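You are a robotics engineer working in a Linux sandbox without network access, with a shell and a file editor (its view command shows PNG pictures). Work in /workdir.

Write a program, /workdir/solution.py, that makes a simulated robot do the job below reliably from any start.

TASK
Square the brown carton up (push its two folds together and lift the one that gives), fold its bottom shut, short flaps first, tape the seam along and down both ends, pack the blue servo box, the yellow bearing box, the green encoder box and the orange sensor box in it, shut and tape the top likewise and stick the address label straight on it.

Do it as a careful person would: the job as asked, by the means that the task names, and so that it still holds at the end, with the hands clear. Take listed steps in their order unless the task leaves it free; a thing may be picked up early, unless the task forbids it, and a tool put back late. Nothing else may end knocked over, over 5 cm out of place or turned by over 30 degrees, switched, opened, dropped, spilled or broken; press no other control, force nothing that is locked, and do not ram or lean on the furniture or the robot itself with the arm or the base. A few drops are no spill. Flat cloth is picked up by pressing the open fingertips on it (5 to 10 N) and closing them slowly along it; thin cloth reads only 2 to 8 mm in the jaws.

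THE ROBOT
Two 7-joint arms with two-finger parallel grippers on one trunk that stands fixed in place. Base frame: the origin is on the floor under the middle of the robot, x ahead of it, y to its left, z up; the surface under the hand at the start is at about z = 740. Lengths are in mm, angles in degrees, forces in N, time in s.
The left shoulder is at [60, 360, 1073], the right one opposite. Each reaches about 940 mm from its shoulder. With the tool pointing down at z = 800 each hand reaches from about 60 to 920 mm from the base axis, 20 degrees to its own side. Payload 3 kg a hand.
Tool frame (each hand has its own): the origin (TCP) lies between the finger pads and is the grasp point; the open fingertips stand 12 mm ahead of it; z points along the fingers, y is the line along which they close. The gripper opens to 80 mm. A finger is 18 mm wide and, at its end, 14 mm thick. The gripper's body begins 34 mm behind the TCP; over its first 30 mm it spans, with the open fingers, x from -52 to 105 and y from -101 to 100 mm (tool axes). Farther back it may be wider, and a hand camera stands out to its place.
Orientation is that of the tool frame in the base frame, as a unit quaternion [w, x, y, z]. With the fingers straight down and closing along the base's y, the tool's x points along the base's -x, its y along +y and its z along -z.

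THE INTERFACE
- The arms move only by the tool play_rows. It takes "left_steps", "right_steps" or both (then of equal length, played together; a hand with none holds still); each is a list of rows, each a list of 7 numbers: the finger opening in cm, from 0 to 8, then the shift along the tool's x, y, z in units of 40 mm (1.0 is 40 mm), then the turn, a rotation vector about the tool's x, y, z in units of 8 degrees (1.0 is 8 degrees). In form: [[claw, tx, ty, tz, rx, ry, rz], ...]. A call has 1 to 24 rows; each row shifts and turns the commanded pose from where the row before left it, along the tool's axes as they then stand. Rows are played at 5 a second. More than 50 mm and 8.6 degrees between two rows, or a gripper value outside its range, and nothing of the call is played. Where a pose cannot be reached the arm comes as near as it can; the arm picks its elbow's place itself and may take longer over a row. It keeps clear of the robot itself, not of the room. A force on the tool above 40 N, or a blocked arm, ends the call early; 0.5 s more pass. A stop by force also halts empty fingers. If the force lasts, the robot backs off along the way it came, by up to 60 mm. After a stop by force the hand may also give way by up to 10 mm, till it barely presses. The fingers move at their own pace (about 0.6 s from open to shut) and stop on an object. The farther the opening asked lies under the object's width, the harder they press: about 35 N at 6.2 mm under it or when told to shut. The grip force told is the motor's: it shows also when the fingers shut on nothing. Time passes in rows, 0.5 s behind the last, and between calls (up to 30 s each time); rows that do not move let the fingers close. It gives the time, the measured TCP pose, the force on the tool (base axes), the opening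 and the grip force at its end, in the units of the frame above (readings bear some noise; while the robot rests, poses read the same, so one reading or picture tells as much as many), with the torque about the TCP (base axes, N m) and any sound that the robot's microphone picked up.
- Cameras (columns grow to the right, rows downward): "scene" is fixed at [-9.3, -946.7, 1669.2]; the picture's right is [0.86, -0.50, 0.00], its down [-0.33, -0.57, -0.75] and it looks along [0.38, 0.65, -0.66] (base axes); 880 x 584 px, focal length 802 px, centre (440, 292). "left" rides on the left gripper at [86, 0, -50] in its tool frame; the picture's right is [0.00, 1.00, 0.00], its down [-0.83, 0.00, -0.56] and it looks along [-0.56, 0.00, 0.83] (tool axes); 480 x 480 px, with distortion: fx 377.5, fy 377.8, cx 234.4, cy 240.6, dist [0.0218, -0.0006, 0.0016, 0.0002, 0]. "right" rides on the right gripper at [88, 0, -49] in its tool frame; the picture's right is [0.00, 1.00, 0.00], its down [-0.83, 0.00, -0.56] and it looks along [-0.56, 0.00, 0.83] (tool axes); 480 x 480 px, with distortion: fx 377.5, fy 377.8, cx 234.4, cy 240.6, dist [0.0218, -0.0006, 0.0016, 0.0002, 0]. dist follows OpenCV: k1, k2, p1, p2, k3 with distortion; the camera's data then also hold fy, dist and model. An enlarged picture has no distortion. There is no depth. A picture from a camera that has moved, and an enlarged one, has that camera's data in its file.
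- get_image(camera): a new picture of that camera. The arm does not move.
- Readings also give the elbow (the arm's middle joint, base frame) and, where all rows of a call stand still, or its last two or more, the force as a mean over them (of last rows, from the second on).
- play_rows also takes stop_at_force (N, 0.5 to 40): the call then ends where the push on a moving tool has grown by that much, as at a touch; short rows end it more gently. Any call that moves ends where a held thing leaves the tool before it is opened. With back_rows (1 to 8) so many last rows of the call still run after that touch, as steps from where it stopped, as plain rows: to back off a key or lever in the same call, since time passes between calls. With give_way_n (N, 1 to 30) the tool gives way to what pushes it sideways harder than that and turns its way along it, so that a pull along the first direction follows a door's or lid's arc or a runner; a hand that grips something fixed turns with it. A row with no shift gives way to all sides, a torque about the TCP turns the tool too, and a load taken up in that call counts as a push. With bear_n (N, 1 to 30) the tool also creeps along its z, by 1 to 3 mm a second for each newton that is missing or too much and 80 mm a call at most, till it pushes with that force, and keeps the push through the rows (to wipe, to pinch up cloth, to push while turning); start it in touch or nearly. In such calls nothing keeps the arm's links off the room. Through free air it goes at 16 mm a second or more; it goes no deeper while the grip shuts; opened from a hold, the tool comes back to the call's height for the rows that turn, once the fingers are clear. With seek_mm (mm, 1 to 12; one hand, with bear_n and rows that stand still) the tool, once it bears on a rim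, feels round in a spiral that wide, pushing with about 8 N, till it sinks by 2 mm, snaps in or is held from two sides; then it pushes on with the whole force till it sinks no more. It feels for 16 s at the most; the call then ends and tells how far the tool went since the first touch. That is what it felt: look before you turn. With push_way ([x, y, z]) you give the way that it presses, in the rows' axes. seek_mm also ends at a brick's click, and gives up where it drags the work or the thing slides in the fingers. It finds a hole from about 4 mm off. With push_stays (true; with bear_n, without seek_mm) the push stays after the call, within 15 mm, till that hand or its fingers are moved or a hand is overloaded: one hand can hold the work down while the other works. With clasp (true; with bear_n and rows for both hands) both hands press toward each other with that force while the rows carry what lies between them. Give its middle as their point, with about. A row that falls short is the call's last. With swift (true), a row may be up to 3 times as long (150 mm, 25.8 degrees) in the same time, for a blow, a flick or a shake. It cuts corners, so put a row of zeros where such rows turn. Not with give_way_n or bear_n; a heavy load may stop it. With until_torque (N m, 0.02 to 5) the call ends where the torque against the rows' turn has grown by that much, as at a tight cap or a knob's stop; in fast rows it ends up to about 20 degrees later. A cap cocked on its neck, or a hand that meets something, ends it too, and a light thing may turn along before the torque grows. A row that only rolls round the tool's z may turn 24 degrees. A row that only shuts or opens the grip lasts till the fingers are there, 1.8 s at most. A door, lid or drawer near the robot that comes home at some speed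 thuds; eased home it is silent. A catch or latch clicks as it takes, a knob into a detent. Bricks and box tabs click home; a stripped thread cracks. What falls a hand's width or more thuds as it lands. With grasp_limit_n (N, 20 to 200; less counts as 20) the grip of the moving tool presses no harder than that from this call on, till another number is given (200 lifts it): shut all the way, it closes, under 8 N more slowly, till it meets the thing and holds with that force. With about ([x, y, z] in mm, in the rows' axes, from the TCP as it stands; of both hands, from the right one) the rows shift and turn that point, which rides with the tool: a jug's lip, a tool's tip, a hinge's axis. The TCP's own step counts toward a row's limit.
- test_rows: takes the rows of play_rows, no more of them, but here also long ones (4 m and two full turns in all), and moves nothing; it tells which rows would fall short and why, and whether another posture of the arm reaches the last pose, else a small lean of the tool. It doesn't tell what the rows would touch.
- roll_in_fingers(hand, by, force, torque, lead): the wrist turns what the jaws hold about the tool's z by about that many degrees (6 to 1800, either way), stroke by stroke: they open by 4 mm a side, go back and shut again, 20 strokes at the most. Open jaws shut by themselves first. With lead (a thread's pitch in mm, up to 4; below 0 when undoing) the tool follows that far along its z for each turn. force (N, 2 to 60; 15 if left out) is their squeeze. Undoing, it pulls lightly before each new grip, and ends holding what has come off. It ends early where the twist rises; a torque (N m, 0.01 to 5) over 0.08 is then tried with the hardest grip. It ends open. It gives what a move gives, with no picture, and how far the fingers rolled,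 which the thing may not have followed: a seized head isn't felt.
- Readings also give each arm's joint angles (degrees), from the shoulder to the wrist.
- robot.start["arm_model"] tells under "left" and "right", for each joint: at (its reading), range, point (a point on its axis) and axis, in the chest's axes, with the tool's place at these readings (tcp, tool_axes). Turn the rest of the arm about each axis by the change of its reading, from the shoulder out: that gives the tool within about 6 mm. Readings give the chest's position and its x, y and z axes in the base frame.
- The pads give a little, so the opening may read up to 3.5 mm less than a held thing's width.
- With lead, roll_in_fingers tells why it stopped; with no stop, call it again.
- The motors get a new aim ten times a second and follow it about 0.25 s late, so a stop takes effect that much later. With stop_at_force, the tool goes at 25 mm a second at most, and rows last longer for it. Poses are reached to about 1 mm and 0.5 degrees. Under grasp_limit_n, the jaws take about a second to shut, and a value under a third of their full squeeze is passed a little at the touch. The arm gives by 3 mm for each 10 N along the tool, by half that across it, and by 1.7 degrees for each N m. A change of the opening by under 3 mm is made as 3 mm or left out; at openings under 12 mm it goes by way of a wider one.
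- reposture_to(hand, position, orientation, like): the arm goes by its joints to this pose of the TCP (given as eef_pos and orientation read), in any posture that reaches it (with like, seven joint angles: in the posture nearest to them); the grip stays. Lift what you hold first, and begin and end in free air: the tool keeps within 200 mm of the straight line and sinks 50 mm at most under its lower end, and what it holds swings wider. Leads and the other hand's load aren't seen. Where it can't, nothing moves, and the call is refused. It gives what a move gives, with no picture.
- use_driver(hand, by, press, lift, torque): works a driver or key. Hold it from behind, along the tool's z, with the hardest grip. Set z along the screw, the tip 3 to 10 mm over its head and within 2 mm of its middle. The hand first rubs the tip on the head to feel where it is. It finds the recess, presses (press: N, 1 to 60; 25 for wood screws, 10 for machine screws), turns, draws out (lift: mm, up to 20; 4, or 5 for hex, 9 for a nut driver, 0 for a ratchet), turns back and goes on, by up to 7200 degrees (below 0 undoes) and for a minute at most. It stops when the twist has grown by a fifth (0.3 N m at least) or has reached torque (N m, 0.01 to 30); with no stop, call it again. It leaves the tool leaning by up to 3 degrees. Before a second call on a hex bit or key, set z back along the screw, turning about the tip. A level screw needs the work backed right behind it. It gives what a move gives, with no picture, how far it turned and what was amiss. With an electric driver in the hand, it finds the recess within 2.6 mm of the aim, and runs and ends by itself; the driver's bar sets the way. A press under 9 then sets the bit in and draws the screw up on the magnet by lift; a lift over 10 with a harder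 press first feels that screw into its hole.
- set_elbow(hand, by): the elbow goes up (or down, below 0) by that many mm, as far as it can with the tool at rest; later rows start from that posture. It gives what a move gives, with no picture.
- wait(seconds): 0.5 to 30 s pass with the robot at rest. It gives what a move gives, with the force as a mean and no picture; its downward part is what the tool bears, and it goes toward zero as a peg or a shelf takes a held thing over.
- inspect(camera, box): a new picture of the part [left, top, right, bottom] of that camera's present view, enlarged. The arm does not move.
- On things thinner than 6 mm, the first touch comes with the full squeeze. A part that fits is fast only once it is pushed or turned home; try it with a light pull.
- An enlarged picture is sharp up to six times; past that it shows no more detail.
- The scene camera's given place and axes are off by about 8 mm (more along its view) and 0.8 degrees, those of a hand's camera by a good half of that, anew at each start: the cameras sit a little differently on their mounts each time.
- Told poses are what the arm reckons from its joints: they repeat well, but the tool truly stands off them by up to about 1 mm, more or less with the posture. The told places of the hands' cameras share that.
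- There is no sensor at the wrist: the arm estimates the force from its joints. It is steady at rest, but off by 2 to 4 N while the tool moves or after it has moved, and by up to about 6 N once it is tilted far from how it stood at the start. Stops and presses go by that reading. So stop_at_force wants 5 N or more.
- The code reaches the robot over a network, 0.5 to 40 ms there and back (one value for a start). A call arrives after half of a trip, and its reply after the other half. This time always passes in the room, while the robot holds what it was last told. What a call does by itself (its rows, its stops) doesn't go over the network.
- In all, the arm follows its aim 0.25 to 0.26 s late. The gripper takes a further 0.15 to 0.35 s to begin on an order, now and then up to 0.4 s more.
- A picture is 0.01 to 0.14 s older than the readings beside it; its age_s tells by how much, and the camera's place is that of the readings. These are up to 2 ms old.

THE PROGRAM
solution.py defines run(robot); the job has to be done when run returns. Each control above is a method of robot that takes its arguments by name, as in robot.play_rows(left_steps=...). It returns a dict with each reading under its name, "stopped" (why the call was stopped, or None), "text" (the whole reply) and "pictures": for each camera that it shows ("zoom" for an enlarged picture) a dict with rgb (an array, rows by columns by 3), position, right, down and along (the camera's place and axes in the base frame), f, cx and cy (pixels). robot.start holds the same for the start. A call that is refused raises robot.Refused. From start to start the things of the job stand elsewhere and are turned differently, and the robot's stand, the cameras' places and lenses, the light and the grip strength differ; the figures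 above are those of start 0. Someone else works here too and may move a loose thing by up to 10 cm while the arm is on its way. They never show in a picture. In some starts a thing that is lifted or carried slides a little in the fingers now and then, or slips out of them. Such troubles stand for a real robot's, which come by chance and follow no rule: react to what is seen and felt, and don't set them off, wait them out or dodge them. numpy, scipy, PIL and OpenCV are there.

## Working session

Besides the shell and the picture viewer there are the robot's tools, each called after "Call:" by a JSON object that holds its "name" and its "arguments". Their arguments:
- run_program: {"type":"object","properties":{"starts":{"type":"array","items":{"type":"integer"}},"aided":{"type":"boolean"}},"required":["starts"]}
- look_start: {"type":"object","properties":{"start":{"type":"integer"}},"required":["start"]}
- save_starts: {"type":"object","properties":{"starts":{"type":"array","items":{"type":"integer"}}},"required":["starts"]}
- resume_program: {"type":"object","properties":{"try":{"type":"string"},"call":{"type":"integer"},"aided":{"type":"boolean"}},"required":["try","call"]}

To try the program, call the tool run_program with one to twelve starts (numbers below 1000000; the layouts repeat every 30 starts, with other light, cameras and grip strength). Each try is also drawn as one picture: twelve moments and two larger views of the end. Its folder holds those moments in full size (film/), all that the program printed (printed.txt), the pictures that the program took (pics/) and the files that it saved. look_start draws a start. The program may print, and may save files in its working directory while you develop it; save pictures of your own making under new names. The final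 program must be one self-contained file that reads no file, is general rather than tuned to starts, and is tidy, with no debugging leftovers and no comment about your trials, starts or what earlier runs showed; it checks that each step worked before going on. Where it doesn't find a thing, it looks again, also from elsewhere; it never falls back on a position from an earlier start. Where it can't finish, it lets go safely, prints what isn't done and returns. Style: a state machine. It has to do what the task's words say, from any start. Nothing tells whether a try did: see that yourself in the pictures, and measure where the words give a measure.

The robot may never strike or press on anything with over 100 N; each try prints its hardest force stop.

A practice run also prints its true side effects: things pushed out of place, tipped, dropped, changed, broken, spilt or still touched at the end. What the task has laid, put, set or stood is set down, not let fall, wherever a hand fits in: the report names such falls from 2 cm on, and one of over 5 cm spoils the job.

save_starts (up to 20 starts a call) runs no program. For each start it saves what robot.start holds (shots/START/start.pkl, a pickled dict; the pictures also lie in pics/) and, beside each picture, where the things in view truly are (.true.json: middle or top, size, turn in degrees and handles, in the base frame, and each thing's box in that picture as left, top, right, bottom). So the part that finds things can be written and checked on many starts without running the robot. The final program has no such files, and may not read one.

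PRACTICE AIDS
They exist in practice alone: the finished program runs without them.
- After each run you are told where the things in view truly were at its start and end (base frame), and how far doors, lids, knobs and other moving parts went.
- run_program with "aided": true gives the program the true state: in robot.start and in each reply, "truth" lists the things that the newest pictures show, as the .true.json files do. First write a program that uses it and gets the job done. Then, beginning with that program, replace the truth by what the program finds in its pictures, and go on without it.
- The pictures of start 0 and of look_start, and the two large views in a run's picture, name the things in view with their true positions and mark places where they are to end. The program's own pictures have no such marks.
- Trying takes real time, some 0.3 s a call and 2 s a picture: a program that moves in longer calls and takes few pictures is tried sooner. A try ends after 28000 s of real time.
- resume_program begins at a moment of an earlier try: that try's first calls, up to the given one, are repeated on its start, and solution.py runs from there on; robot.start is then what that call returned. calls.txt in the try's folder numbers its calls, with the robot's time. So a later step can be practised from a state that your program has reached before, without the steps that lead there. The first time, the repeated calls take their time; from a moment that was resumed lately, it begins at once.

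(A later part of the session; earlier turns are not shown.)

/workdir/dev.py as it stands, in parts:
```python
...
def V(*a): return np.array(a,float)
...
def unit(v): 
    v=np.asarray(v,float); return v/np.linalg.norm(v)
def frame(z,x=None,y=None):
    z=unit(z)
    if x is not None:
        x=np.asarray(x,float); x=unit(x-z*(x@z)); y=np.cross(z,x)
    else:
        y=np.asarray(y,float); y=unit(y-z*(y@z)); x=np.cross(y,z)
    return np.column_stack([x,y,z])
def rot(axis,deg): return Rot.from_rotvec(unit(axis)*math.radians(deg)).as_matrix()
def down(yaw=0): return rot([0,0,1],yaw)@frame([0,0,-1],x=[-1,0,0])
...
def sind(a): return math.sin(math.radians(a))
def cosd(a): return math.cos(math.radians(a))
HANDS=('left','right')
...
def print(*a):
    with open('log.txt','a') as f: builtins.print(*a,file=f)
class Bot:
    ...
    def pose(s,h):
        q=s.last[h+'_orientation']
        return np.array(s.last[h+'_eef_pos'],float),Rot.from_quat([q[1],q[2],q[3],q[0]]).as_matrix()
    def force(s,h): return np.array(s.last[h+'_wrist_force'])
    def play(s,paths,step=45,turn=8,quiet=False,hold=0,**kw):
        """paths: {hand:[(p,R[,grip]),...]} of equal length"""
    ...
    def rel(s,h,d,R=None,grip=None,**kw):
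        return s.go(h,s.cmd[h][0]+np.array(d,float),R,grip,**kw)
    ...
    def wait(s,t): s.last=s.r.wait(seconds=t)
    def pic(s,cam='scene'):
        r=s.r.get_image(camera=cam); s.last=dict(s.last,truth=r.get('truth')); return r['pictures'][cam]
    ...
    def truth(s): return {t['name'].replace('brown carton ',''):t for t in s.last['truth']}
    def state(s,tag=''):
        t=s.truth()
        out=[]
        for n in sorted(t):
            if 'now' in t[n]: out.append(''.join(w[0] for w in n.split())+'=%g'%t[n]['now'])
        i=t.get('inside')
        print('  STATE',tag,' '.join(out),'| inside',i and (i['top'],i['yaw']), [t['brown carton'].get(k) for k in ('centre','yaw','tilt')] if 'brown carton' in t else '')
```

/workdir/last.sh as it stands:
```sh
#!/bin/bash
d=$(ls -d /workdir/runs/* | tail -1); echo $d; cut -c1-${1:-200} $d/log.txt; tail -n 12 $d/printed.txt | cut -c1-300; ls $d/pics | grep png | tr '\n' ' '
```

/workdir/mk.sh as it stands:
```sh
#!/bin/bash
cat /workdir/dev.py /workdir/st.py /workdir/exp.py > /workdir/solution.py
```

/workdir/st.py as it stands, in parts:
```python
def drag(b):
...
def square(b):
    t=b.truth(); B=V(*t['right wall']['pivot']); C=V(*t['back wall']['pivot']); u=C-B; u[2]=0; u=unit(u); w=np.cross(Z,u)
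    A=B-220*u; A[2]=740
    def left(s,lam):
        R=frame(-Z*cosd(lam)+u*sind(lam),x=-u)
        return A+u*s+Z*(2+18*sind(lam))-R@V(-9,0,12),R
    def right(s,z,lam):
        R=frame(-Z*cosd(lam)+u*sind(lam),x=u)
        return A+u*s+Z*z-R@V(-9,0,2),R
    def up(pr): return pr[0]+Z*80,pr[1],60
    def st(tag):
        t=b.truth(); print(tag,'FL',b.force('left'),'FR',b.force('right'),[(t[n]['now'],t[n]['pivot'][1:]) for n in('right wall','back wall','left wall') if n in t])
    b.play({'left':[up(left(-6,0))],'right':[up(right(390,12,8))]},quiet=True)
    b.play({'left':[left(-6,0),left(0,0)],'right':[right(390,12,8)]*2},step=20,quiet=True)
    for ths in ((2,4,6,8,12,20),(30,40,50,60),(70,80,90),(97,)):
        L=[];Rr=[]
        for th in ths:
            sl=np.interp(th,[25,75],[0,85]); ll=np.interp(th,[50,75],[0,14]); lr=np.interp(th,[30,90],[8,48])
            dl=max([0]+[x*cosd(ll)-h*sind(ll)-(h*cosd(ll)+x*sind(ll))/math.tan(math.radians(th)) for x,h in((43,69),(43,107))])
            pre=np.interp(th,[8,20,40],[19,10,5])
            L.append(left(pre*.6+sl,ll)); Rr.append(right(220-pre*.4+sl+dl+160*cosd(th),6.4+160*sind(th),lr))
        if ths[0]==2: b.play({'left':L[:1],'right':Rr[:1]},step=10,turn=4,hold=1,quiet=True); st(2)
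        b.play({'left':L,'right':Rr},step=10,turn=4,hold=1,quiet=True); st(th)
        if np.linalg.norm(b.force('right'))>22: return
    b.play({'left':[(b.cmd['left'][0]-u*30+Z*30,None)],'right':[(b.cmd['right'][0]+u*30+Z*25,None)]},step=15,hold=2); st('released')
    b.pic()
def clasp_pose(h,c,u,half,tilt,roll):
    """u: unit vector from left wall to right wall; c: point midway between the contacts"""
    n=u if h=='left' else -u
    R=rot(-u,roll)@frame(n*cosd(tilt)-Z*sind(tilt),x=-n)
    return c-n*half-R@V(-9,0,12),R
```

Call:
{"name": "resume_program", "arguments": {"try": "runs/013_start0", "call": 14, "aided": true}}

```text
start 0: the program ran to its end; ended at 66 s after 29 calls; force stops 0; side effects: sp carton back is still touched; picture: runs/015_start0/film.png
truly, at the start (base frame, mm): blue servo box middle [451.0, 172.0, 769.0], turned -107.0 degrees; brown carton inside top [358.0, -162.0, 823.0], turned -86.0 degrees; yellow bearing box middle [423.0, 81.0, 763.0], turned -107.0 degrees; green encoder box middle [368.0, 197.0, 766.0], turned -107.0 degrees; orange sensor box middle [341.0, 106.0, 767.0], turned -107.0 degrees; address label middle [556.0, 138.0, 815.0], turned -76.0 degrees; label feeder middle [600.0, 149.0, 777.0], turned -76.0 degrees; picking board middle [391.0, 143.0, 744.0], turned -107.0 degrees; brown carton back top flap middle [506.0, -312.0, 751.0], turned to 0.0 degrees (shut 90.0, open 0.0); brown carton right top flap middle [504.0, -342.0, 745.0], turned to -0.0 degrees (shut 90.0, open 0.0); brown carton back wall middle [415.0, -318.0, 751.0], turned to 178.0 degrees (shut 90.0, open 0.0); brown carton right wall middle [417.0, -349.0, 745.0], turned to 2.0 degrees (shut 90.0, open 0.0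); carton leaflet middle [782.0, -169.0, 873.0], turned -86.0 degrees; red tape gun middle [435.0, -515.0, 769.0], turned -2.0 degrees; brown carton front top flap middle [494.0, -152.0, 742.0], turned to 0.0 degrees (shut 90.0, open 0.0); brown carton left top flap middle [488.0, -122.0, 748.0], turned to 0.0 degrees (shut 90.0, open 0.0)
truly, at the end (base frame, mm): brown carton middle [426.0, -254.0, 742.0], turned -89.0 degrees; yellow bearing box middle [423.0, 81.0, 763.0], turned -107.0 degrees; green encoder box middle [368.0, 197.0, 766.0], turned -107.0 degrees; orange sensor box middle [341.0, 106.0, 767.0], turned -107.0 degrees; address label middle [556.0, 138.0, 815.0], turned -76.0 degrees; brown carton right wall middle [429.0, -382.0, 821.0], turned to 77.7 degrees (shut 90.0, open 0.0); brown carton back wall middle [427.0, -288.0, 902.0], turned to 102.3 degrees (shut 90.0, open 0.0); brown carton right top flap middle [516.0, -381.0, 821.0], turned to -0.0 degrees (shut 90.0, open 0.0); brown carton right bottom flap middle [341.0, -384.0, 821.0], turned to -0.0 degrees (shut 90.0, open 0.0); brown carton back top flap middle [518.0, -286.0, 902.0], turned to 0.0 degrees (shut 90.0, open 0.0); brown carton back bottom flap middle [336.0, -289.0, 902.0], turned to 0.0 degrees (shut 90.0, open 0.0); brown carton left wall middle [424.0, -159.0, 822.0], turned to 77.7 degrees (shut 90.0, open 0.0); red tape gun middle [435.0, -515.0, 769.0], turned -2.0 degrees; brown carton left top flap middle [512.0, -157.0, 822.0], turned to -0.0 degrees (shut 90.0, open 0.0); brown carton left bottom flap middle [337.0, -161.0, 822.0], turned to -0.0 degrees (shut 90.0, open 0.0); picking board middle [391.0, 143.0, 744.0], turned -107.0 degrees
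truly, parts that move: brown carton back top flap turns from 90 (shut) to 0 (open) degrees: 0 at the start, 0 to 0 on the way, 0 at the end; brown carton right top flap turns from 90 (shut) to 0 (open) degrees: -0 at the start, -0 to -0 on the way, -0 at the end; brown carton back wall turns from 90 (shut) to 0 (open) degrees: 178 at the start, 48.3 to 178 on the way, 102.3 at the end; brown carton right wall turns from 90 (shut) to 0 (open) degrees: 2 at the start, 2 to 131.7 on the way, 77.7 at the end; brown carton front top flap turns from 90 (shut) to 0 (open) degrees: 0 at the start, 0 to 0.1 on the way, 0.1 at the end; brown carton left top flap turns from 90 (shut) to 0 (open) degrees: 0 at the start, 0 to 0 on the way, -0 at the end; brown carton left wall turns from 90 (shut) to 0 (open) degrees: 101.1 at the start, 75.8 to 131.7 on the way, 77.7 at the end; brown carton left bottom flap turns from 90 (shut) to 0 (open) degrees: 0 at the start, 0 to 0 on the way, -0 at the end
```

```bash
cd /workdir; ./last.sh 260
```

```text
/workdir/runs/015_start0
start 22.4 FR [1.1 0.1 1.2] [(101.1, [-369.0, 743.0]), (78.9, [-338.0, 900.0])]
left off 23.9 FR [1.9 1.7 0. ] [(100.3, [-366.0, 744.0]), (79.7, [-337.0, 901.0])]
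110 25.2 FR [ 0.6  0.  -2.3] [(109.3, [-365.0, 743.0]), (70.7, [-312.0, 894.0])]
115 26.4 FR [ 0.9 -1.2 -0.3] [(114.1, [-364.0, 743.0]), (65.9, [-299.0, 889.0])]
110 27.5 FR [1.4 1.  0.1] [(108.8, [-363.0, 743.0]), (71.2, [-311.0, 895.0])]
100 28.8 FR [ 0.6  0.1 -0.2] [(98.2, [-362.0, 743.0]), (81.8, [-339.0, 902.0])]
92 30.1 FR [0.4 1.2 0.4] [(89.7, [-361.0, 743.0]), (90.3, [-362.0, 903.0])]
86 31.3 FR [ 0.3  0.  -1.7] [(83.1, [-361.0, 743.0]), (96.9, [-380.0, 902.0])]
80 32.4 FR [ 1.6  2.  -1.7] [(76.8, [-361.0, 743.0]), (103.2, [-397.0, 899.0])]
110 35.0 FR [3.1 1.6 0.5] [(107.8, [-359.0, 744.0]), (72.2, [-310.0, 896.0])]
122 36.5 FR [1.4 2.2 0.3] [(120.0, [-359.0, 743.0]), (60.0, [-279.0, 882.0])]
110 38.0 FR [0.5 1.6 0.4] [(108.0, [-359.0, 743.0]), (72.0, [-310.0, 896.0])]
100 39.4 FR [ 0.8  1.1 -1.7] [(97.3, [-359.0, 743.0]), (82.7, [-339.0, 902.0])]
92 40.7 FR [ 1.4  1.  -1.1] [(89.0, [-359.0, 743.0]), (91.0, [-362.0, 903.0])]
86 41.8 FR [ 1.4  0.6 -0.5] [(82.4, [-359.0, 743.0]), (97.6, [-380.0, 902.0])]
80 43.0 FR [0.3 0.9 0.7] [(75.8, [-359.0, 743.0]), (104.2, [-398.0, 899.0])]
110 45.5 FR [1.7 1.6 0.8] [(107.2, [-358.0, 744.0]), (72.8, [-311.0, 896.0])]
128 47.4 FR [2.7 2.7 3.1] [(126.0, [-359.0, 743.0]), (54.0, [-265.0, 873.0])]
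110 49.4 FR [ 1.4  0.8 -0.9] [(108.3, [-362.0, 744.0]), (71.7, [-312.0, 895.0])]
100 50.7 FR [ 1.4  0.4 -0.5] [(97.8, [-361.0, 743.0]), (82.2, [-340.0, 902.0])]
92 52.0 FR [ 1.3  1.7 -0.7] [(89.4, [-361.0, 743.0]), (90.6, [-363.0, 903.0])]
86 53.1 FR [ 1.8 -0.7 -1.2] [(83.1, [-361.0, 743.0]), (96.9, [-380.0, 902.0])]
80 54.3 FR [ 0.6  1.4 -0.3] [(76.7, [-361.0, 743.0]), (103.3, [-398.0, 899.0])]
110 56.8 FR [1.3 1.3 0.2] [(107.8, [-360.0, 743.0]), (72.2, [-311.0, 896.0])]
133 59.0 FR [3.4 1.7 0.2] [(131.7, [-361.0, 743.0]), (48.3, [-254.0, 863.0])]
110 61.1 FR [1.6 0.1 0.2] [(108.8, [-364.0, 743.0]), (71.2, [-312.0, 895.0])]
100 62.4 FR [ 1.1  1.3 -0.5] [(98.5, [-364.0, 743.0]), (81.5, [-340.0, 902.0])]
92 63.8 FR [ 2.   1.6 -0.2] [(90.2, [-364.0, 743.0]), (89.8, [-363.0, 903.0])]
86 64.9 FR [ 1.8  2.5 -0.6] [(84.1, [-364.0, 743.0]), (95.9, [-380.0, 903.0])]
80 66.0 FR [2.2 2.  2.4] [(77.7, [-364.0, 743.0]), (102.3, [-398.0, 900.0])]ls: cannot access '/workdir/runs/015_start0/pics': No such file or directory
```

```bash
cd /workdir; cat runs/015_start0/calls.txt | tr '\n' ';'; cat > exp.py <<'E'
def run(robot):
    b=Bot(robot)
    def st(tag):
        t=b.truth(); print(tag,b.last['clock'],'FR',b.force('right'),[(t[n]['now'],t[n]['pivot'][1:]) for n in('right wall','back wall') if n in t])
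    st('start')
    for i in range(3):
        b.rel('right',[0,-3,6],hold=1,quiet=True); st('rel')
    b.rel('right',[0,-10,40],hold=1,quiet=True); st('rel')
    b.wait(3); st('rel')
E
./mk.sh
```

```text
1 1.4 s play_rows;2 2.5 s play_rows;3 4.2 s play_rows;4 5.4 s play_rows;5 7.0 s play_rows;6 8.2 s play_rows;7 8.2 s get_image;8 11.1 s play_rows;9 12.7 s play_rows;10 13.8 s play_rows;11 16.4 s play_rows;12 19.3 s play_rows;13 21.2 s play_rows;14 22.4 s play_rows;15 23.9 s play_rows;16 25.2 s play_rows;17 26.4 s play_rows;18 27.5 s play_rows;19 28.8 s play_rows;20 30.1 s play_rows;21 31.3 s play_rows;22 32.4 s play_rows;23 35.0 s play_rows;24 36.5 s play_rows;25 38.0 s play_rows;26 39.4 s play_rows;27 40.7 s play_rows;28 41.8 s play_rows;29 43.0 s play_rows;30 45.5 s play_rows;31 47.4 s play_rows;32 49.4 s play_rows;33 50.7 s play_rows;34 52.0 s play_rows;35 53.1 s play_rows;36 54.3 s play_rows;37 56.8 s play_rows;38 59.0 s play_rows;39 61.1 s play_rows;40 62.4 s play_rows;41 63.8 s play_rows;42 64.9 s play_rows;43 66.0 s play_rows;
```

Call:
{"name": "resume_program", "arguments": {"try": "runs/015_start0", "call": 41, "aided": true}}

```text
start 0: the program ran to its end; ended at 71 s after 5 calls; force stops 0; side effects: none; picture: runs/016_start0/film.png
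truly, at the start (base frame, mm): blue servo box middle [451.0, 172.0, 769.0], turned -107.0 degrees; brown carton inside top [358.0, -162.0, 823.0], turned -86.0 degrees; yellow bearing box middle [423.0, 81.0, 763.0], turned -107.0 degrees; green encoder box middle [368.0, 197.0, 766.0], turned -107.0 degrees; orange sensor box middle [341.0, 106.0, 767.0], turned -107.0 degrees; address label middle [556.0, 138.0, 815.0], turned -76.0 degrees; label feeder middle [600.0, 149.0, 777.0], turned -76.0 degrees; picking board middle [391.0, 143.0, 744.0], turned -107.0 degrees; brown carton back top flap middle [506.0, -312.0, 751.0], turned to 0.0 degrees (shut 90.0, open 0.0); brown carton right top flap middle [504.0, -342.0, 745.0], turned to -0.0 degrees (shut 90.0, open 0.0); brown carton back wall middle [415.0, -318.0, 751.0], turned to 178.0 degrees (shut 90.0, open 0.0); brown carton right wall middle [417.0, -349.0, 745.0], turned to 2.0 degrees (shut 90.0, open 0.0); carton leaflet middle [782.0, -169.0, 873.0], turned -86.0 degrees; red tape gun middle [435.0, -515.0, 769.0], turned -2.0 degrees; brown carton front top flap middle [494.0, -152.0, 742.0], turned to 0.0 degrees (shut 90.0, open 0.0); brown carton left top flap middle [488.0, -122.0, 748.0], turned to 0.0 degrees (shut 90.0, open 0.0)
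truly, at the end (base frame, mm): brown carton middle [426.0, -254.0, 742.0], turned -89.0 degrees; yellow bearing box middle [423.0, 81.0, 763.0], turned -107.0 degrees; green encoder box middle [368.0, 197.0, 766.0], turned -107.0 degrees; orange sensor box middle [341.0, 106.0, 767.0], turned -107.0 degrees; brown carton back wall middle [427.0, -295.0, 900.0], turned to 105.1 degrees (shut 90.0, open 0.0); brown carton back top flap middle [518.0, -293.0, 900.0], turned to 0.0 degrees (shut 90.0, open 0.0); brown carton back bottom flap middle [336.0, -297.0, 900.0], turned to 0.0 degrees (shut 90.0, open 0.0); brown carton right wall middle [429.0, -386.0, 820.0], turned to 74.9 degrees (shut 90.0, open 0.0); brown carton right top flap middle [516.0, -384.0, 820.0], turned to -0.0 degrees (shut 90.0, open 0.0); brown carton right bottom flap middle [341.0, -388.0, 820.0], turned to -0.0 degrees (shut 90.0, open 0.0); brown carton left wall middle [424.0, -163.0, 821.0], turned to 74.9 degrees (shut 90.0, open 0.0); brown carton left top flap middle [512.0, -161.0, 821.0], turned to -0.0 degrees (shut 90.0, open 0.0); brown carton left bottom flap middle [337.0, -164.0, 821.0], turned to -0.0 degrees (shut 90.0, open 0.0); picking board middle [391.0, 143.0, 744.0], turned -107.0 degrees; red tape gun middle [435.0, -515.0, 769.0], turned -2.0 degrees; label feeder middle [600.0, 149.0, 777.0], turned -76.0 degrees
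truly, parts that move: brown carton back top flap turns from 90 (shut) to 0 (open) degrees: 0 at the start, 0 to 0 on the way, 0 at the end; brown carton right top flap turns from 90 (shut) to 0 (open) degrees: -0 at the start, -0 to -0 on the way, -0 at the end; brown carton back wall turns from 90 (shut) to 0 (open) degrees: 178 at the start, 48.3 to 178 on the way, 105.1 at the end; brown carton right wall turns from 90 (shut) to 0 (open) degrees: 2 at the start, 2 to 131.7 on the way, 74.9 at the end; brown carton front top flap turns from 90 (shut) to 0 (open) degrees: 0 at the start, 0 to 0.1 on the way, 0.1 at the end; brown carton left top flap turns from 90 (shut) to 0 (open) degrees: 0 at the start, 0 to 0 on the way, -0 at the end; brown carton left wall turns from 90 (shut) to 0 (open) degrees: 101.1 at the start, 74.9 to 131.7 on the way, 74.9 at the end; brown carton left bottom flap turns from 90 (shut) to 0 (open) degrees: 0 at the start, 0 to 0 on the way, -0 at the end
```

```bash
cd /workdir; ./last.sh 260
```

```text
/workdir/runs/016_start0
start 63.8 FR [ 2.   1.6 -0.2] [(90.2, [-364.0, 743.0]), (89.8, [-363.0, 903.0])]
rel 64.7 FR [ 1.5  1.6 -2.1] [(76.4, [-364.0, 743.0]), (103.6, [-401.0, 899.0])]
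rel 65.6 FR [ 1.9  1.9 -1.2] [(74.9, [-364.0, 743.0]), (105.1, [-405.0, 898.0])]
rel 66.6 FR [ 1.3  1.8 -0.6] [(74.9, [-364.0, 743.0]), (105.1, [-405.0, 898.0])]
rel 67.5 FR [ 2.8  2.3 -1.6] [(74.9, [-364.0, 743.0]), (105.1, [-405.0, 898.0])]
rel 71.0 FR [ 2.7  2.5 -1.5] [(74.9, [-364.0, 743.0]), (105.1, [-405.0, 898.0])]ls: cannot access '/workdir/runs/016_start0/pics': No such file or directory
```

Call:
{"name": "resume_program", "arguments": {"try": "runs/015_start0", "call": 27, "aided": true}}

```text
start 0: the program ran to its end; ended at 48 s after 5 calls; force stops 0; side effects: none; picture: runs/017_start0/film.png
truly, at the start (base frame, mm): blue servo box middle [451.0, 172.0, 769.0], turned -107.0 degrees; brown carton inside top [358.0, -162.0, 823.0], turned -86.0 degrees; yellow bearing box middle [423.0, 81.0, 763.0], turned -107.0 degrees; green encoder box middle [368.0, 197.0, 766.0], turned -107.0 degrees; orange sensor box middle [341.0, 106.0, 767.0], turned -107.0 degrees; address label middle [556.0, 138.0, 815.0], turned -76.0 degrees; label feeder middle [600.0, 149.0, 777.0], turned -76.0 degrees; picking board middle [391.0, 143.0, 744.0], turned -107.0 degrees; brown carton back top flap middle [506.0, -312.0, 751.0], turned to 0.0 degrees (shut 90.0, open 0.0); brown carton right top flap middle [504.0, -342.0, 745.0], turned to -0.0 degrees (shut 90.0, open 0.0); brown carton back wall middle [415.0, -318.0, 751.0], turned to 178.0 degrees (shut 90.0, open 0.0); brown carton right wall middle [417.0, -349.0, 745.0], turned to 2.0 degrees (shut 90.0, open 0.0); carton leaflet middle [782.0, -169.0, 873.0], turned -86.0 degrees; red tape gun middle [435.0, -515.0, 769.0], turned -2.0 degrees; brown carton front top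 flap middle [494.0, -152.0, 742.0], turned to 0.0 degrees (shut 90.0, open 0.0); brown carton left top flap middle [488.0, -122.0, 748.0], turned to 0.0 degrees (shut 90.0, open 0.0)
truly, at the end (base frame, mm): brown carton middle [427.0, -249.0, 742.0], turned -89.0 degrees; yellow bearing box middle [423.0, 81.0, 763.0], turned -107.0 degrees; green encoder box middle [368.0, 197.0, 766.0], turned -107.0 degrees; orange sensor box middle [341.0, 106.0, 767.0], turned -107.0 degrees; brown carton back wall middle [429.0, -331.0, 883.0], turned to 121.0 degrees (shut 90.0, open 0.0); brown carton back top flap middle [520.0, -329.0, 883.0], turned to 0.0 degrees (shut 90.0, open 0.0); brown carton back bottom flap middle [338.0, -333.0, 883.0], turned to 0.0 degrees (shut 90.0, open 0.0); brown carton right wall middle [431.0, -402.0, 811.0], turned to 59.0 degrees (shut 90.0, open 0.0); brown carton right top flap middle [518.0, -400.0, 811.0], turned to -0.0 degrees (shut 90.0, open 0.0); brown carton right bottom flap middle [343.0, -404.0, 811.0], turned to -0.0 degrees (shut 90.0, open 0.0); brown carton left wall middle [426.0, -179.0, 813.0], turned to 59.0 degrees (shut 90.0, open 0.0); brown carton left top flap middle [513.0, -177.0, 813.0], turned to 0.0 degrees (shut 90.0, open 0.0); brown carton left bottom flap middle [338.0, -181.0, 813.0], turned to 0.0 degrees (shut 90.0, open 0.0); picking board middle [391.0, 143.0, 744.0], turned -107.0 degrees; red tape gun middle [435.0, -515.0, 769.0], turned -2.0 degrees; label feeder middle [600.0, 149.0, 777.0], turned -76.0 degrees
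truly, parts that move: brown carton back top flap turns from 90 (shut) to 0 (open) degrees: 0 at the start, 0 to 0 on the way, 0 at the end; brown carton right top flap turns from 90 (shut) to 0 (open) degrees: -0 at the start, -0 to -0 on the way, -0 at the end; brown carton back wall turns from 90 (shut) to 0 (open) degrees: 178 at the start, 60 to 178 on the way, 121 at the end; brown carton right wall turns from 90 (shut) to 0 (open) degrees: 2 at the start, 2 to 120 on the way, 59 at the end; brown carton front top flap turns from 90 (shut) to 0 (open) degrees: 0 at the start, 0 to 0.1 on the way, 0.1 at the end; brown carton left top flap turns from 90 (shut) to 0 (open) degrees: 0 at the start, 0 to 0 on the way, 0 at the end; brown carton left wall turns from 90 (shut) to 0 (open) degrees: 101.1 at the start, 59 to 120 on the way, 59 at the end; brown carton left bottom flap turns from 90 (shut) to 0 (open) degrees: 0 at the start, 0 to 0 on the way, 0 at the end
```

```bash
cd /workdir; ./last.sh 260
```

```text
/workdir/runs/017_start0
start 40.7 FR [ 1.4  1.  -1.1] [(89.0, [-359.0, 743.0]), (91.0, [-362.0, 903.0])]
rel 41.6 FR [-0.1  1.7 -2.3] [(61.4, [-359.0, 743.0]), (118.6, [-435.0, 884.0])]
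rel 42.5 FR [ 1.4  1.8 -1.6] [(59.0, [-359.0, 743.0]), (121.0, [-441.0, 881.0])]
rel 43.5 FR [ 1.1  2.6 -1.7] [(59.0, [-359.0, 743.0]), (121.0, [-441.0, 881.0])]
rel 44.4 FR [ 0.6  2.5 -1.7] [(59.0, [-359.0, 743.0]), (121.0, [-441.0, 881.0])]
rel 47.9 FR [ 0.7  2.2 -1.6] [(59.0, [-359.0, 743.0]), (121.0, [-441.0, 881.0])]ls: cannot access '/workdir/runs/017_start0/pics': No such file or directory
```

```bash
cd /workdir
python3 - <<'E'
import re
s=open('/workdir/st.py').read()
s=s.replace("""    b.play({'left':[(b.cmd['left'][0]-u*30+Z*30,None)],'right':[(b.cmd['right'][0]+u*30+Z*25,None)]},step=15,hold=2); st('released')
    b.pic()
""","""    p0,R=b.cmd['right']; arc=lambda th: p0+160*(u*(cosd(th)-cosd(101))+Z*(sind(th)-sind(101)))
    b.play({'left':[(b.cmd['left'][0]-u*30+Z*10,None),(b.cmd['left'][0]-u*90+Z*170,None)]},quiet=True)
    b.play({'right':[(arc(th),R) for th in (110,120,128,134,137)]},step=12,hold=2); st('over')
    b.play({'right':[(arc(th),R) for th in (128,120,110,100,93)]},step=12,hold=1,quiet=True); st('back')
    b.rel('right',u*15+Z*40,quiet=True); st('released')
    b.pic()
""")
s+='''
def lying(b):
    t=b.truth(); B=V(*t['right wall']['pivot']); C=V(*t['back wall']['pivot']); w=-V(*t['right wall']['axis']); w=unit(w*V(1,1,0)); u=np.cross(w,Z)
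    return (B+C)/2-110*u,u,w
def turn(b,c,u,off,roll0,c2,u2,by=90,tilt=47,grip=60,squeeze=4.5):
    """c: carton centre; off: contact offset from the centre"""
    def both(c,u,half,roll,lift=0): return {h:[clasp_pose(h,c+Z*lift,u,half,tilt,roll)+(grip,)] for h in HANDS}
    b.play(both(c+off,u,160,roll0,110))
    b.play(both(c+off,u,150,roll0),quiet=True)
    b.play(both(c+off,u,113-squeeze,roll0),step=8,hold=2); b.state('clasped')
    path={h:[] for h in HANDS}
    for f in np.linspace(0,1,13):
        uu=unit(u+(u2-u)*f); cc=c+(c2-c)*f; cc[2]=max(cc[2]+12,910) if 0<f<1 else cc[2]+30
        o=rot(-uu,by*f)@off
        for h in HANDS: path[h].append(clasp_pose(h,cc+o,uu,113-squeeze,tilt,roll0+by*f))
    b.play(path,step=25,turn=5,hold=1); b.state('turned')
    b.play(both(c2+o,u2,113-squeeze,roll0+by),step=8,hold=2); b.state('down')
    b.play(both(c2+o,u2,150,roll0+by),step=8,hold=1); b.state('let go')
    b.play(both(c2+o,u2,190,roll0+by,60),quiet=True)
'''
open('/workdir/st.py','w').write(s)
E
cat > exp.py <<'E'
def run(robot):
    b=Bot(robot)
    drag(b); square(b)
    c,u,w=lying(b); print(c,u,w)
    turn(b,c,u,Z*27,-35,V(450,-200,872),-Y)
    b.pic()
    for k,v in b.truth().items():
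        if 'flap' in k or 'wall' in k or 'carton' in k or 'inside' in k: print(k,{a:x for a,x in v.items() if a not in('name','box','moves','shut_open')})
E
./mk.sh
```

```text
(no output)
```

Call:
{"name": "run_program", "arguments": {"starts": [0], "aided": true}}

```text
start 0: the program ran to its end; ended at 52 s after 28 calls; force stops 0; side effects: none; picture: runs/018_start0/film.png
truly, at the start (base frame, mm): blue servo box middle [451.0, 172.0, 769.0], turned -107.0 degrees; brown carton inside top [358.0, -162.0, 823.0], turned -86.0 degrees; yellow bearing box middle [423.0, 81.0, 763.0], turned -107.0 degrees; green encoder box middle [368.0, 197.0, 766.0], turned -107.0 degrees; orange sensor box middle [341.0, 106.0, 767.0], turned -107.0 degrees; address label middle [556.0, 138.0, 815.0], turned -76.0 degrees; label feeder middle [600.0, 149.0, 777.0], turned -76.0 degrees; picking board middle [391.0, 143.0, 744.0], turned -107.0 degrees; brown carton back top flap middle [506.0, -312.0, 751.0], turned to 0.0 degrees (shut 90.0, open 0.0); brown carton right top flap middle [504.0, -342.0, 745.0], turned to -0.0 degrees (shut 90.0, open 0.0); brown carton back wall middle [415.0, -318.0, 751.0], turned to 178.0 degrees (shut 90.0, open 0.0); brown carton right wall middle [417.0, -349.0, 745.0], turned to 2.0 degrees (shut 90.0, open 0.0); carton leaflet middle [782.0, -169.0, 873.0], turned -86.0 degrees; red tape gun middle [435.0, -515.0, 769.0], turned -2.0 degrees; brown carton front top flap middle [494.0, -152.0, 742.0], turned to 0.0 degrees (shut 90.0, open 0.0); brown carton left top flap middle [488.0, -122.0, 748.0], turned to 0.0 degrees (shut 90.0, open 0.0)
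truly, at the end (base frame, mm): brown carton middle [362.0, -112.0, 742.0], turned -55.0 degrees; blue servo box middle [449.0, 183.0, 769.0], turned -105.0 degrees; yellow bearing box middle [426.0, 92.0, 763.0], turned -104.0 degrees; green encoder box middle [366.0, 205.0, 766.0], turned -104.0 degrees; orange sensor box middle [343.0, 113.0, 767.0], turned -104.0 degrees; address label middle [556.0, 138.0, 815.0], turned -76.0 degrees; brown carton back top flap middle [506.0, -158.0, 849.0], turned to 1.5 degrees (shut 90.0, open 0.0); brown carton right bottom flap middle [390.0, -303.0, 794.0], turned to 0.3 degrees (shut 90.0, open 0.0); red tape gun middle [435.0, -515.0, 769.0], turned -2.0 degrees; brown carton back bottom flap middle [358.0, -264.0, 850.0], turned to 0.2 degrees (shut 90.0, open 0.0); brown carton front top flap middle [436.0, -59.0, 742.0], turned to 0.8 degrees (shut 90.0, open 0.0); brown carton right wall middle [461.0, -252.0, 794.0], turned to 40.7 degrees (shut 90.0, open 0.0); brown carton back wall middle [432.0, -211.0, 850.0], turned to 139.3 degrees (shut 90.0, open 0.0); label feeder middle [600.0, 149.0, 777.0], turned -76.0 degrees; brown carton right top flap middle [533.0, -202.0, 794.0], turned to -0.6 degrees (shut 90.0, open 0.0); picking board middle [392.0, 153.0, 744.0], turned -104.0 degrees
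truly, parts that move: brown carton back top flap turns from 90 (shut) to 0 (open) degrees: 0 at the start, 0 to 3.4 on the way, 1.5 at the end; brown carton right top flap turns from 90 (shut) to 0 (open) degrees: -0 at the start, -0.6 to -0 on the way, -0.6 at the end; brown carton back wall turns from 90 (shut) to 0 (open) degrees: 178 at the start, 46.3 to 178 on the way, 139.3 at the end; brown carton right wall turns from 90 (shut) to 0 (open) degrees: 2 at the start, 2 to 133.7 on the way, 40.7 at the end; brown carton front top flap turns from 90 (shut) to 0 (open) degrees: 0 at the start, 0 to 1.2 on the way, 0.8 at the end; brown carton left top flap turns from 90 (shut) to 0 (open) degrees: 0 at the start, 0 to 0 on the way, -0 at the end; brown carton left wall turns from 90 (shut) to 0 (open) degrees: 2 at the start, 2 to 133.7 on the way, 74.6 at the end; brown carton back bottom flap turns from 90 (shut) to 0 (open) degrees: 0 at the start, 0 to 0.2 on the way, 0.2 at the end
```

```bash
cd /workdir; ./last.sh 220; tail -3 $(ls -d runs/* | tail -1)/calls.txt; cp $(ls -d runs/* | tail -1)/film.png f.png
```

```text
/workdir/runs/018_start0
  STATE  bbf=0 btf=0 bw=178 fbf=0 ftf=0.1 lbf=0 ltf=0 lw=2 rbf=-0 rtf=0 rw=2 | inside None 
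2 FL [ 0.7 24.1  7.3] FR [  2.  -25.9   0.2] [(2.0, [-239.0, 744.0]), (178.0, [-399.0, 749.0]), (2.0, [-179.0, 750.0])]
20 FL [ 2.3 15.   1.6] FR [  0.7 -12.6   1.8] [(20.2, [-239.0, 743.0]), (159.8, [-389.0, 799.0]), (20.2, [-169.0, 799.0])]
60 FL [ 0.9 14.3  5.5] FR [ 2.  -9.   1.6] [(60.1, [-299.0, 743.0]), (119.9, [-378.0, 882.0]), (60.1, [-158.0, 882.0])]
90 FL [1.3 4.7 2.2] FR [-0.3 -3.6  1.5] [(94.2, [-360.0, 743.0]), (85.8, [-348.0, 903.0]), (94.2, [-128.0, 903.0])]
97 FL [ 1.9  2.9 -0.2] FR [ 1.1 -0.1  1.4] [(100.5, [-368.0, 743.0]), (79.5, [-338.0, 901.0]), (100.5, [-118.0, 901.0])]
  !! right hand out of reach, approached as far as the arm can row 11 (row 11: the arm would meet the other arm; short by 8.0 mm and 0.0 degrees)
26.7 r [ 429.6 -254.1  865.3] err [-0.5 -5.6  6. ] 0.2 F [ 0.2 -0.8  0.6] op 60.0 q [ 15  10  17 143 -48  67 -25]
over FL [ 1.4 -0.3  0.2] FR [ 0.2 -0.8  0.6] [(133.7, [-365.0, 743.0]), (46.3, [-254.0, 859.0]), (133.7, [-34.0, 859.0])]
back FL [ 1.7 -0.4  0.4] FR [ 1.8  1.3 -0.2] [(91.8, [-365.0, 743.0]), (88.2, [-360.0, 903.0]), (91.8, [-140.0, 904.0])]
released FL [ 0.5 -0.7 -0.3] FR [ 0.5  1.8 -0.5] [(74.6, [-365.0, 743.0]), (105.4, [-407.0, 898.0]), (74.6, [-187.0, 898.0])]
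[ 430.6 -276.6  820.5] [ 0. -1.  0.] [ 1.  0. -0.]
35.6 l [ 422.1 -102.   959.7] err [-0.   1.  -1.1] 0.4 F [ 0.3 -0.5 -1. ] op 60.0 q [ -31   49   78  132 -137   26   48]
35.6 r [ 436.1 -451.3  959.7] err [ 0.1 -0.2 -0.3] 0.4 F [-0.4 -0.6  1.2] op 60.0 q [  43  -56  -85  160   -6   34 -136]
38.9 l [ 424.2 -153.5  849.7] err [-0.6  5.8 -0.1] 0.8 F [-0.9 15.7  2.1] op 60.0 q [ -16   64   65  122 -150   33   49]
38.9 r [ 434.  -399.8  849.7] err [ 0.5 -5.6  2.1] 1.0 F [  3.  -13.9   6.9] op 60.0 q [  63  -56 -109  163  -10   14 -143]
  STATE clasped bbf=0 btf=0 bw=97.8 ftf=0.1 lbf=0 ltf=0 rbf=0.3 rtf=0 rw=82.2 | inside None [[422.0, -263.0, 742.0], -84.0, 0]
47.1 l [479.2 -76.7 903.5] err [-0.3  0.8  0.6] 0.3 F [ 3.3 -0.6  1.4] op 59.9 q [-33  85  77 110 -20  52 -25]
47.1 r [ 479.2 -323.3  903.5] err [ 0.8 -2.7  1.2] 0.6 F [-1.8 -7.3  5.8] op 59.4 q [ 113  -44 -121  120    7   84  -69]
  STATE turned bbf=0.2 btf=2.8 bw=133.3 ftf=1.2 lbf=0 ltf=-0 rbf=0.3 rtf=-0.5 rw=46.7 | inside None [[387.0, -130.0, 743.0], -59.0, 1]
48.9 l [479.2 -76.7 873.5] err [0.  0.1 0.4] 0.2 F [ 1.1 -1.5  2.4] op 59.9 q [-31  83  73 109 -16  51 -30]
48.9 r [ 479.2 -323.3  873.5] err [ 0.2 -1.3  0.3] 0.5 F [-0.2 -3.   2.2] op 59.9 q [ 115  -48 -124  120    5   82  -70]
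  STATE down bbf=0.2 btf=2.4 bw=147.7 ftf=0.9 lbf=0 ltf=-0 rbf=0.3 rtf=-0.6 rw=32.3 | inside None [[363.0, -112.0, 742.0], -56.0, 0]
50.8 l [479.2 -35.2 873.5] err [-0.1  0.4  0.7] 0.3 F [ 1.7 -0.9  1.1] op 60.0 q [-38  82  73 113 -16  52 -32]
50.8 r [ 479.2 -364.8  873.5] err [-0.7 -0.7 -0. ] 0.3 F [-2.7 -1.4  0.8] op 60.0 q [ 113  -48 -126  117    3   86  -72]
  STATE let go bbf=0.2 btf=1.5 bw=139.3 ftf=0.8 ltf=-0 rbf=0.3 rtf=-0.6 rw=40.7 | inside None [[362.0, -112.0, 742.0], -55.0, 0]
left top flap {'centre': [404.0, -20.0, 797.0], 'handles': [[430.0, -2.0, 797.0]], 'axis': [-0.44, 0.62, -0.65], 'pivot': [370.0, -44.0, 797.0], 'now': -0.0}
back top flap {'centre': [506.0, -158.0, 849.0], 'handles': [[533.0, -139.0, 848.0]], 'axis': [-0.58, 0.81, 0.0], 'pivot': [473.0, -182.0, 850.0], 'now': 1.5}
back bottom flap {'centre': [358.0, -264.0, 850.0], 'handles': [[352.0, -312.0, 850.0]], 'axis': [0.58, -0.81, 0.0], 'pivot': [391.0, -240.0, 850.0], 'now': 0.2}
front top flap {'centre': [436.0, -59.0, 742.0], 'handles': [[462.0, -41.0, 743.0]], 'axis': [0.58, -0.81, 0.0], 'pivot': [403.0, -83.0, 742.0], 'now': 0.8}
front bottom flap {'centre': [287.0, -165.0, 743.0], 'handles': [[240.0, -155.0, 743.0]], 'axis': [-0.58, 0.81, 0.0], 'pivot': [320.0, -142.0, 742.0], 'now': 1.1}
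carton leaflet {'centre': [782.0, -169.0, 873.0], 'size': [420.0, 193.0, 265.0], 'yaw': -86.0, 'tilt': 0, 'foot_top_z': [740.0, 1005.0]}
000_left.png 000_right.png 000_scene.png 008_scene.png 023_scene.png 035_scene.png 26 50.8 s play_rows
27 51.7 s play_rows
28 51.8 s get_image
```

View /workdir/f.png

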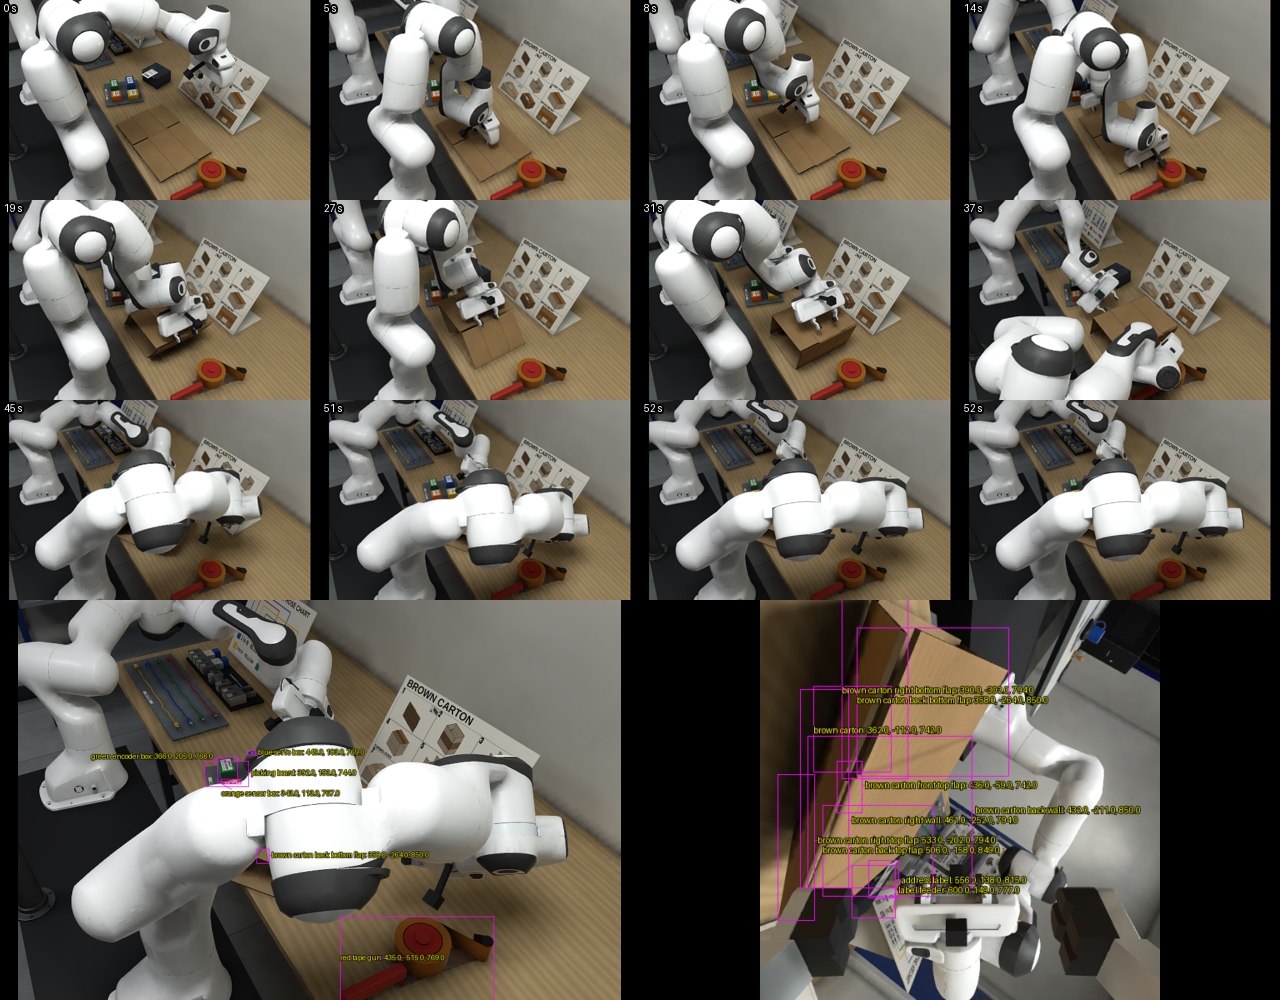

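```bash
cd /workdir; python3 - <<'E'
s=open('/workdir/st.py').read()
s=s.replace("(b.cmd['left'][0]-u*90+Z*170,None)]","(b.cmd['left'][0]-u*90+Z*170,None),(V(450,130,1000),None)]")
s=s.replace("""(110,120,128,134,137)]},step=12,hold=2); st('over')""","""(110,120,128,134,137)]},step=12,hold=2); st('over'); b.wait(8)""")
s=s.replace("""R=rot(-u,roll)@frame(n*cosd(tilt)-Z*sind(tilt),x=-n)
    return c-n*half-R@V(-9,0,12),R""","""R=rot(-u,roll)@frame(n*cosd(tilt)-Z*sind(tilt),x=Z)
    return c-n*half-R@V(9,0,12),R""")
i=s.index('def turn(')
s=s[:i]+'''def turn(b,c,u,off,roll0,c2,u2,by=90,tilt=18,grip=60,force=6):
    """c: carton centre; off: contact offset from the centre"""
    def both(c,u,half,roll,lift=0): return {h:[clasp_pose(h,c+Z*lift,u,half,tilt,roll)+(grip,)] for h in HANDS}
    b.play(both(c+off,u,160,roll0,110))
    b.play(both(c+off,u,140,roll0),quiet=True)
    b.play(both(c+off,u,112,roll0),step=6,hold=2); b.state('closed')
    b.play(both(c+off,u,112,roll0),hold=6,bear_n=force,clasp=True); b.state('clasped')
    tip=[b.pose(h)[0]+b.pose(h)[1]@V(9,0,12) for h in HANDS]; half=(tip[1]-tip[0])@u/2; print('half',half,b.last['text'][:300])
    path={h:[] for h in HANDS}
    for f in np.linspace(0,1,13):
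        uu=unit(u+(u2-u)*f); cc=c+(c2-c)*f; cc[2]=max(cc[2]+12,910) if 0<f<1 else cc[2]+30
        o=rot(-uu,by*f)@off
        for h in HANDS: path[h].append(clasp_pose(h,cc+o,uu,half,tilt,roll0+by*f))
    for i in range(0,13,3):
        b.play({h:path[h][i:i+3] for h in HANDS},step=20,turn=4,hold=1,bear_n=force,clasp=True); b.state('turning')
    b.play(both(c2+o,u2,half,roll0+by),step=8,hold=2); b.state('down')
    b.play(both(c2+o,u2,140,roll0+by),step=8,hold=1); b.state('let go')
    b.play(both(c2+o,u2,170,roll0+by,60),quiet=True)
'''
open('/workdir/st.py','w').write(s)
E
cat > exp.py <<'E'
def run(robot):
    b=Bot(robot)
    drag(b); square(b)
    c,u,w=lying(b); print(c,u,w)
    b.play({'right':[(V(440,-430,1000),down(0))],'left':[(V(440,50,1000),down(0))]},quiet=True)
    turn(b,c,u,Z*10,-20,V(450,-215,872),-Y)
    b.pic()
    for k,v in b.truth().items():
        if 'flap' in k or 'wall' in k or 'carton' in k or 'inside' in k: print(k,{a:x for a,x in v.items() if a not in('name','box','moves','shut_open')})
E
./mk.sh
```

```text
(no output)
```

Call:
{"name": "run_program", "arguments": {"starts": [0], "aided": true}}

```text
start 0: the program ran to its end; ended at 65 s after 34 calls; force stops 0; side effects: none; picture: runs/019_start0/film.png
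truly, at the start (base frame, mm): blue servo box middle [451.0, 172.0, 769.0], turned -107.0 degrees; brown carton inside top [358.0, -162.0, 823.0], turned -86.0 degrees; yellow bearing box middle [423.0, 81.0, 763.0], turned -107.0 degrees; green encoder box middle [368.0, 197.0, 766.0], turned -107.0 degrees; orange sensor box middle [341.0, 106.0, 767.0], turned -107.0 degrees; address label middle [556.0, 138.0, 815.0], turned -76.0 degrees; label feeder middle [600.0, 149.0, 777.0], turned -76.0 degrees; picking board middle [391.0, 143.0, 744.0], turned -107.0 degrees; brown carton back top flap middle [506.0, -312.0, 751.0], turned to 0.0 degrees (shut 90.0, open 0.0); brown carton right top flap middle [504.0, -342.0, 745.0], turned to -0.0 degrees (shut 90.0, open 0.0); brown carton back wall middle [415.0, -318.0, 751.0], turned to 178.0 degrees (shut 90.0, open 0.0); brown carton right wall middle [417.0, -349.0, 745.0], turned to 2.0 degrees (shut 90.0, open 0.0); carton leaflet middle [782.0, -169.0, 873.0], turned -86.0 degrees; red tape gun middle [435.0, -515.0, 769.0], turned -2.0 degrees; brown carton front top flap middle [494.0, -152.0, 742.0], turned to 0.0 degrees (shut 90.0, open 0.0); brown carton left top flap middle [488.0, -122.0, 748.0], turned to 0.0 degrees (shut 90.0, open 0.0)
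truly, at the end (base frame, mm): brown carton middle [425.0, -225.0, 742.0], turned -87.0 degrees; blue servo box middle [451.0, 172.0, 769.0], turned -107.0 degrees; yellow bearing box middle [423.0, 81.0, 763.0], turned -107.0 degrees; orange sensor box middle [341.0, 106.0, 767.0], turned -107.0 degrees; address label middle [556.0, 138.0, 815.0], turned -76.0 degrees; brown carton right wall middle [430.0, -334.0, 824.0], turned to 91.8 degrees (shut 90.0, open 0.0); brown carton left wall middle [419.0, -110.0, 824.0], turned to 91.8 degrees (shut 90.0, open 0.0); brown carton left top flap middle [507.0, -107.0, 824.0], turned to 1.4 degrees (shut 90.0, open 0.0); brown carton right top flap middle [518.0, -330.0, 824.0], turned to 0.0 degrees (shut 90.0, open 0.0); brown carton right bottom flap middle [343.0, -338.0, 824.0], turned to 0.0 degrees (shut 90.0, open 0.0); brown carton back wall middle [425.0, -220.0, 905.0], turned to 88.2 degrees (shut 90.0, open 0.0); brown carton left bottom flap middle [332.0, -115.0, 824.0], turned to -0.0 degrees (shut 90.0, open 0.0); brown carton back top flap middle [516.0, -215.0, 905.0], turned to 0.0 degrees (shut 90.0, open 0.0); red tape gun middle [434.0, -521.0, 769.0], turned -4.0 degrees; brown carton back bottom flap middle [334.0, -224.0, 905.0], turned to 0.0 degrees (shut 90.0, open 0.0); picking board middle [391.0, 143.0, 744.0], turned -107.0 degrees
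truly, parts that move: brown carton back top flap turns from 90 (shut) to 0 (open) degrees: 0 at the start, 0 to 0 on the way, 0 at the end; brown carton right top flap turns from 90 (shut) to 0 (open) degrees: -0 at the start, -0 to -0 on the way, 0 at the end; brown carton back wall turns from 90 (shut) to 0 (open) degrees: 178 at the start, 45 to 178 on the way, 88.2 at the end; brown carton right wall turns from 90 (shut) to 0 (open) degrees: 2 at the start, 2 to 135 on the way, 91.8 at the end; brown carton front top flap turns from 90 (shut) to 0 (open) degrees: 0 at the start, 0 to 1 on the way, 0.9 at the end; brown carton left top flap turns from 90 (shut) to 0 (open) degrees: 0 at the start, 0 to 3.2 on the way, 1.4 at the end; brown carton left wall turns from 90 (shut) to 0 (open) degrees: 2 at the start, 2 to 135 on the way, 91.8 at the end; brown carton back bottom flap turns from 90 (shut) to 0 (open) degrees: 0 at the start, 0 to 0 on the way, 0 at the end
```

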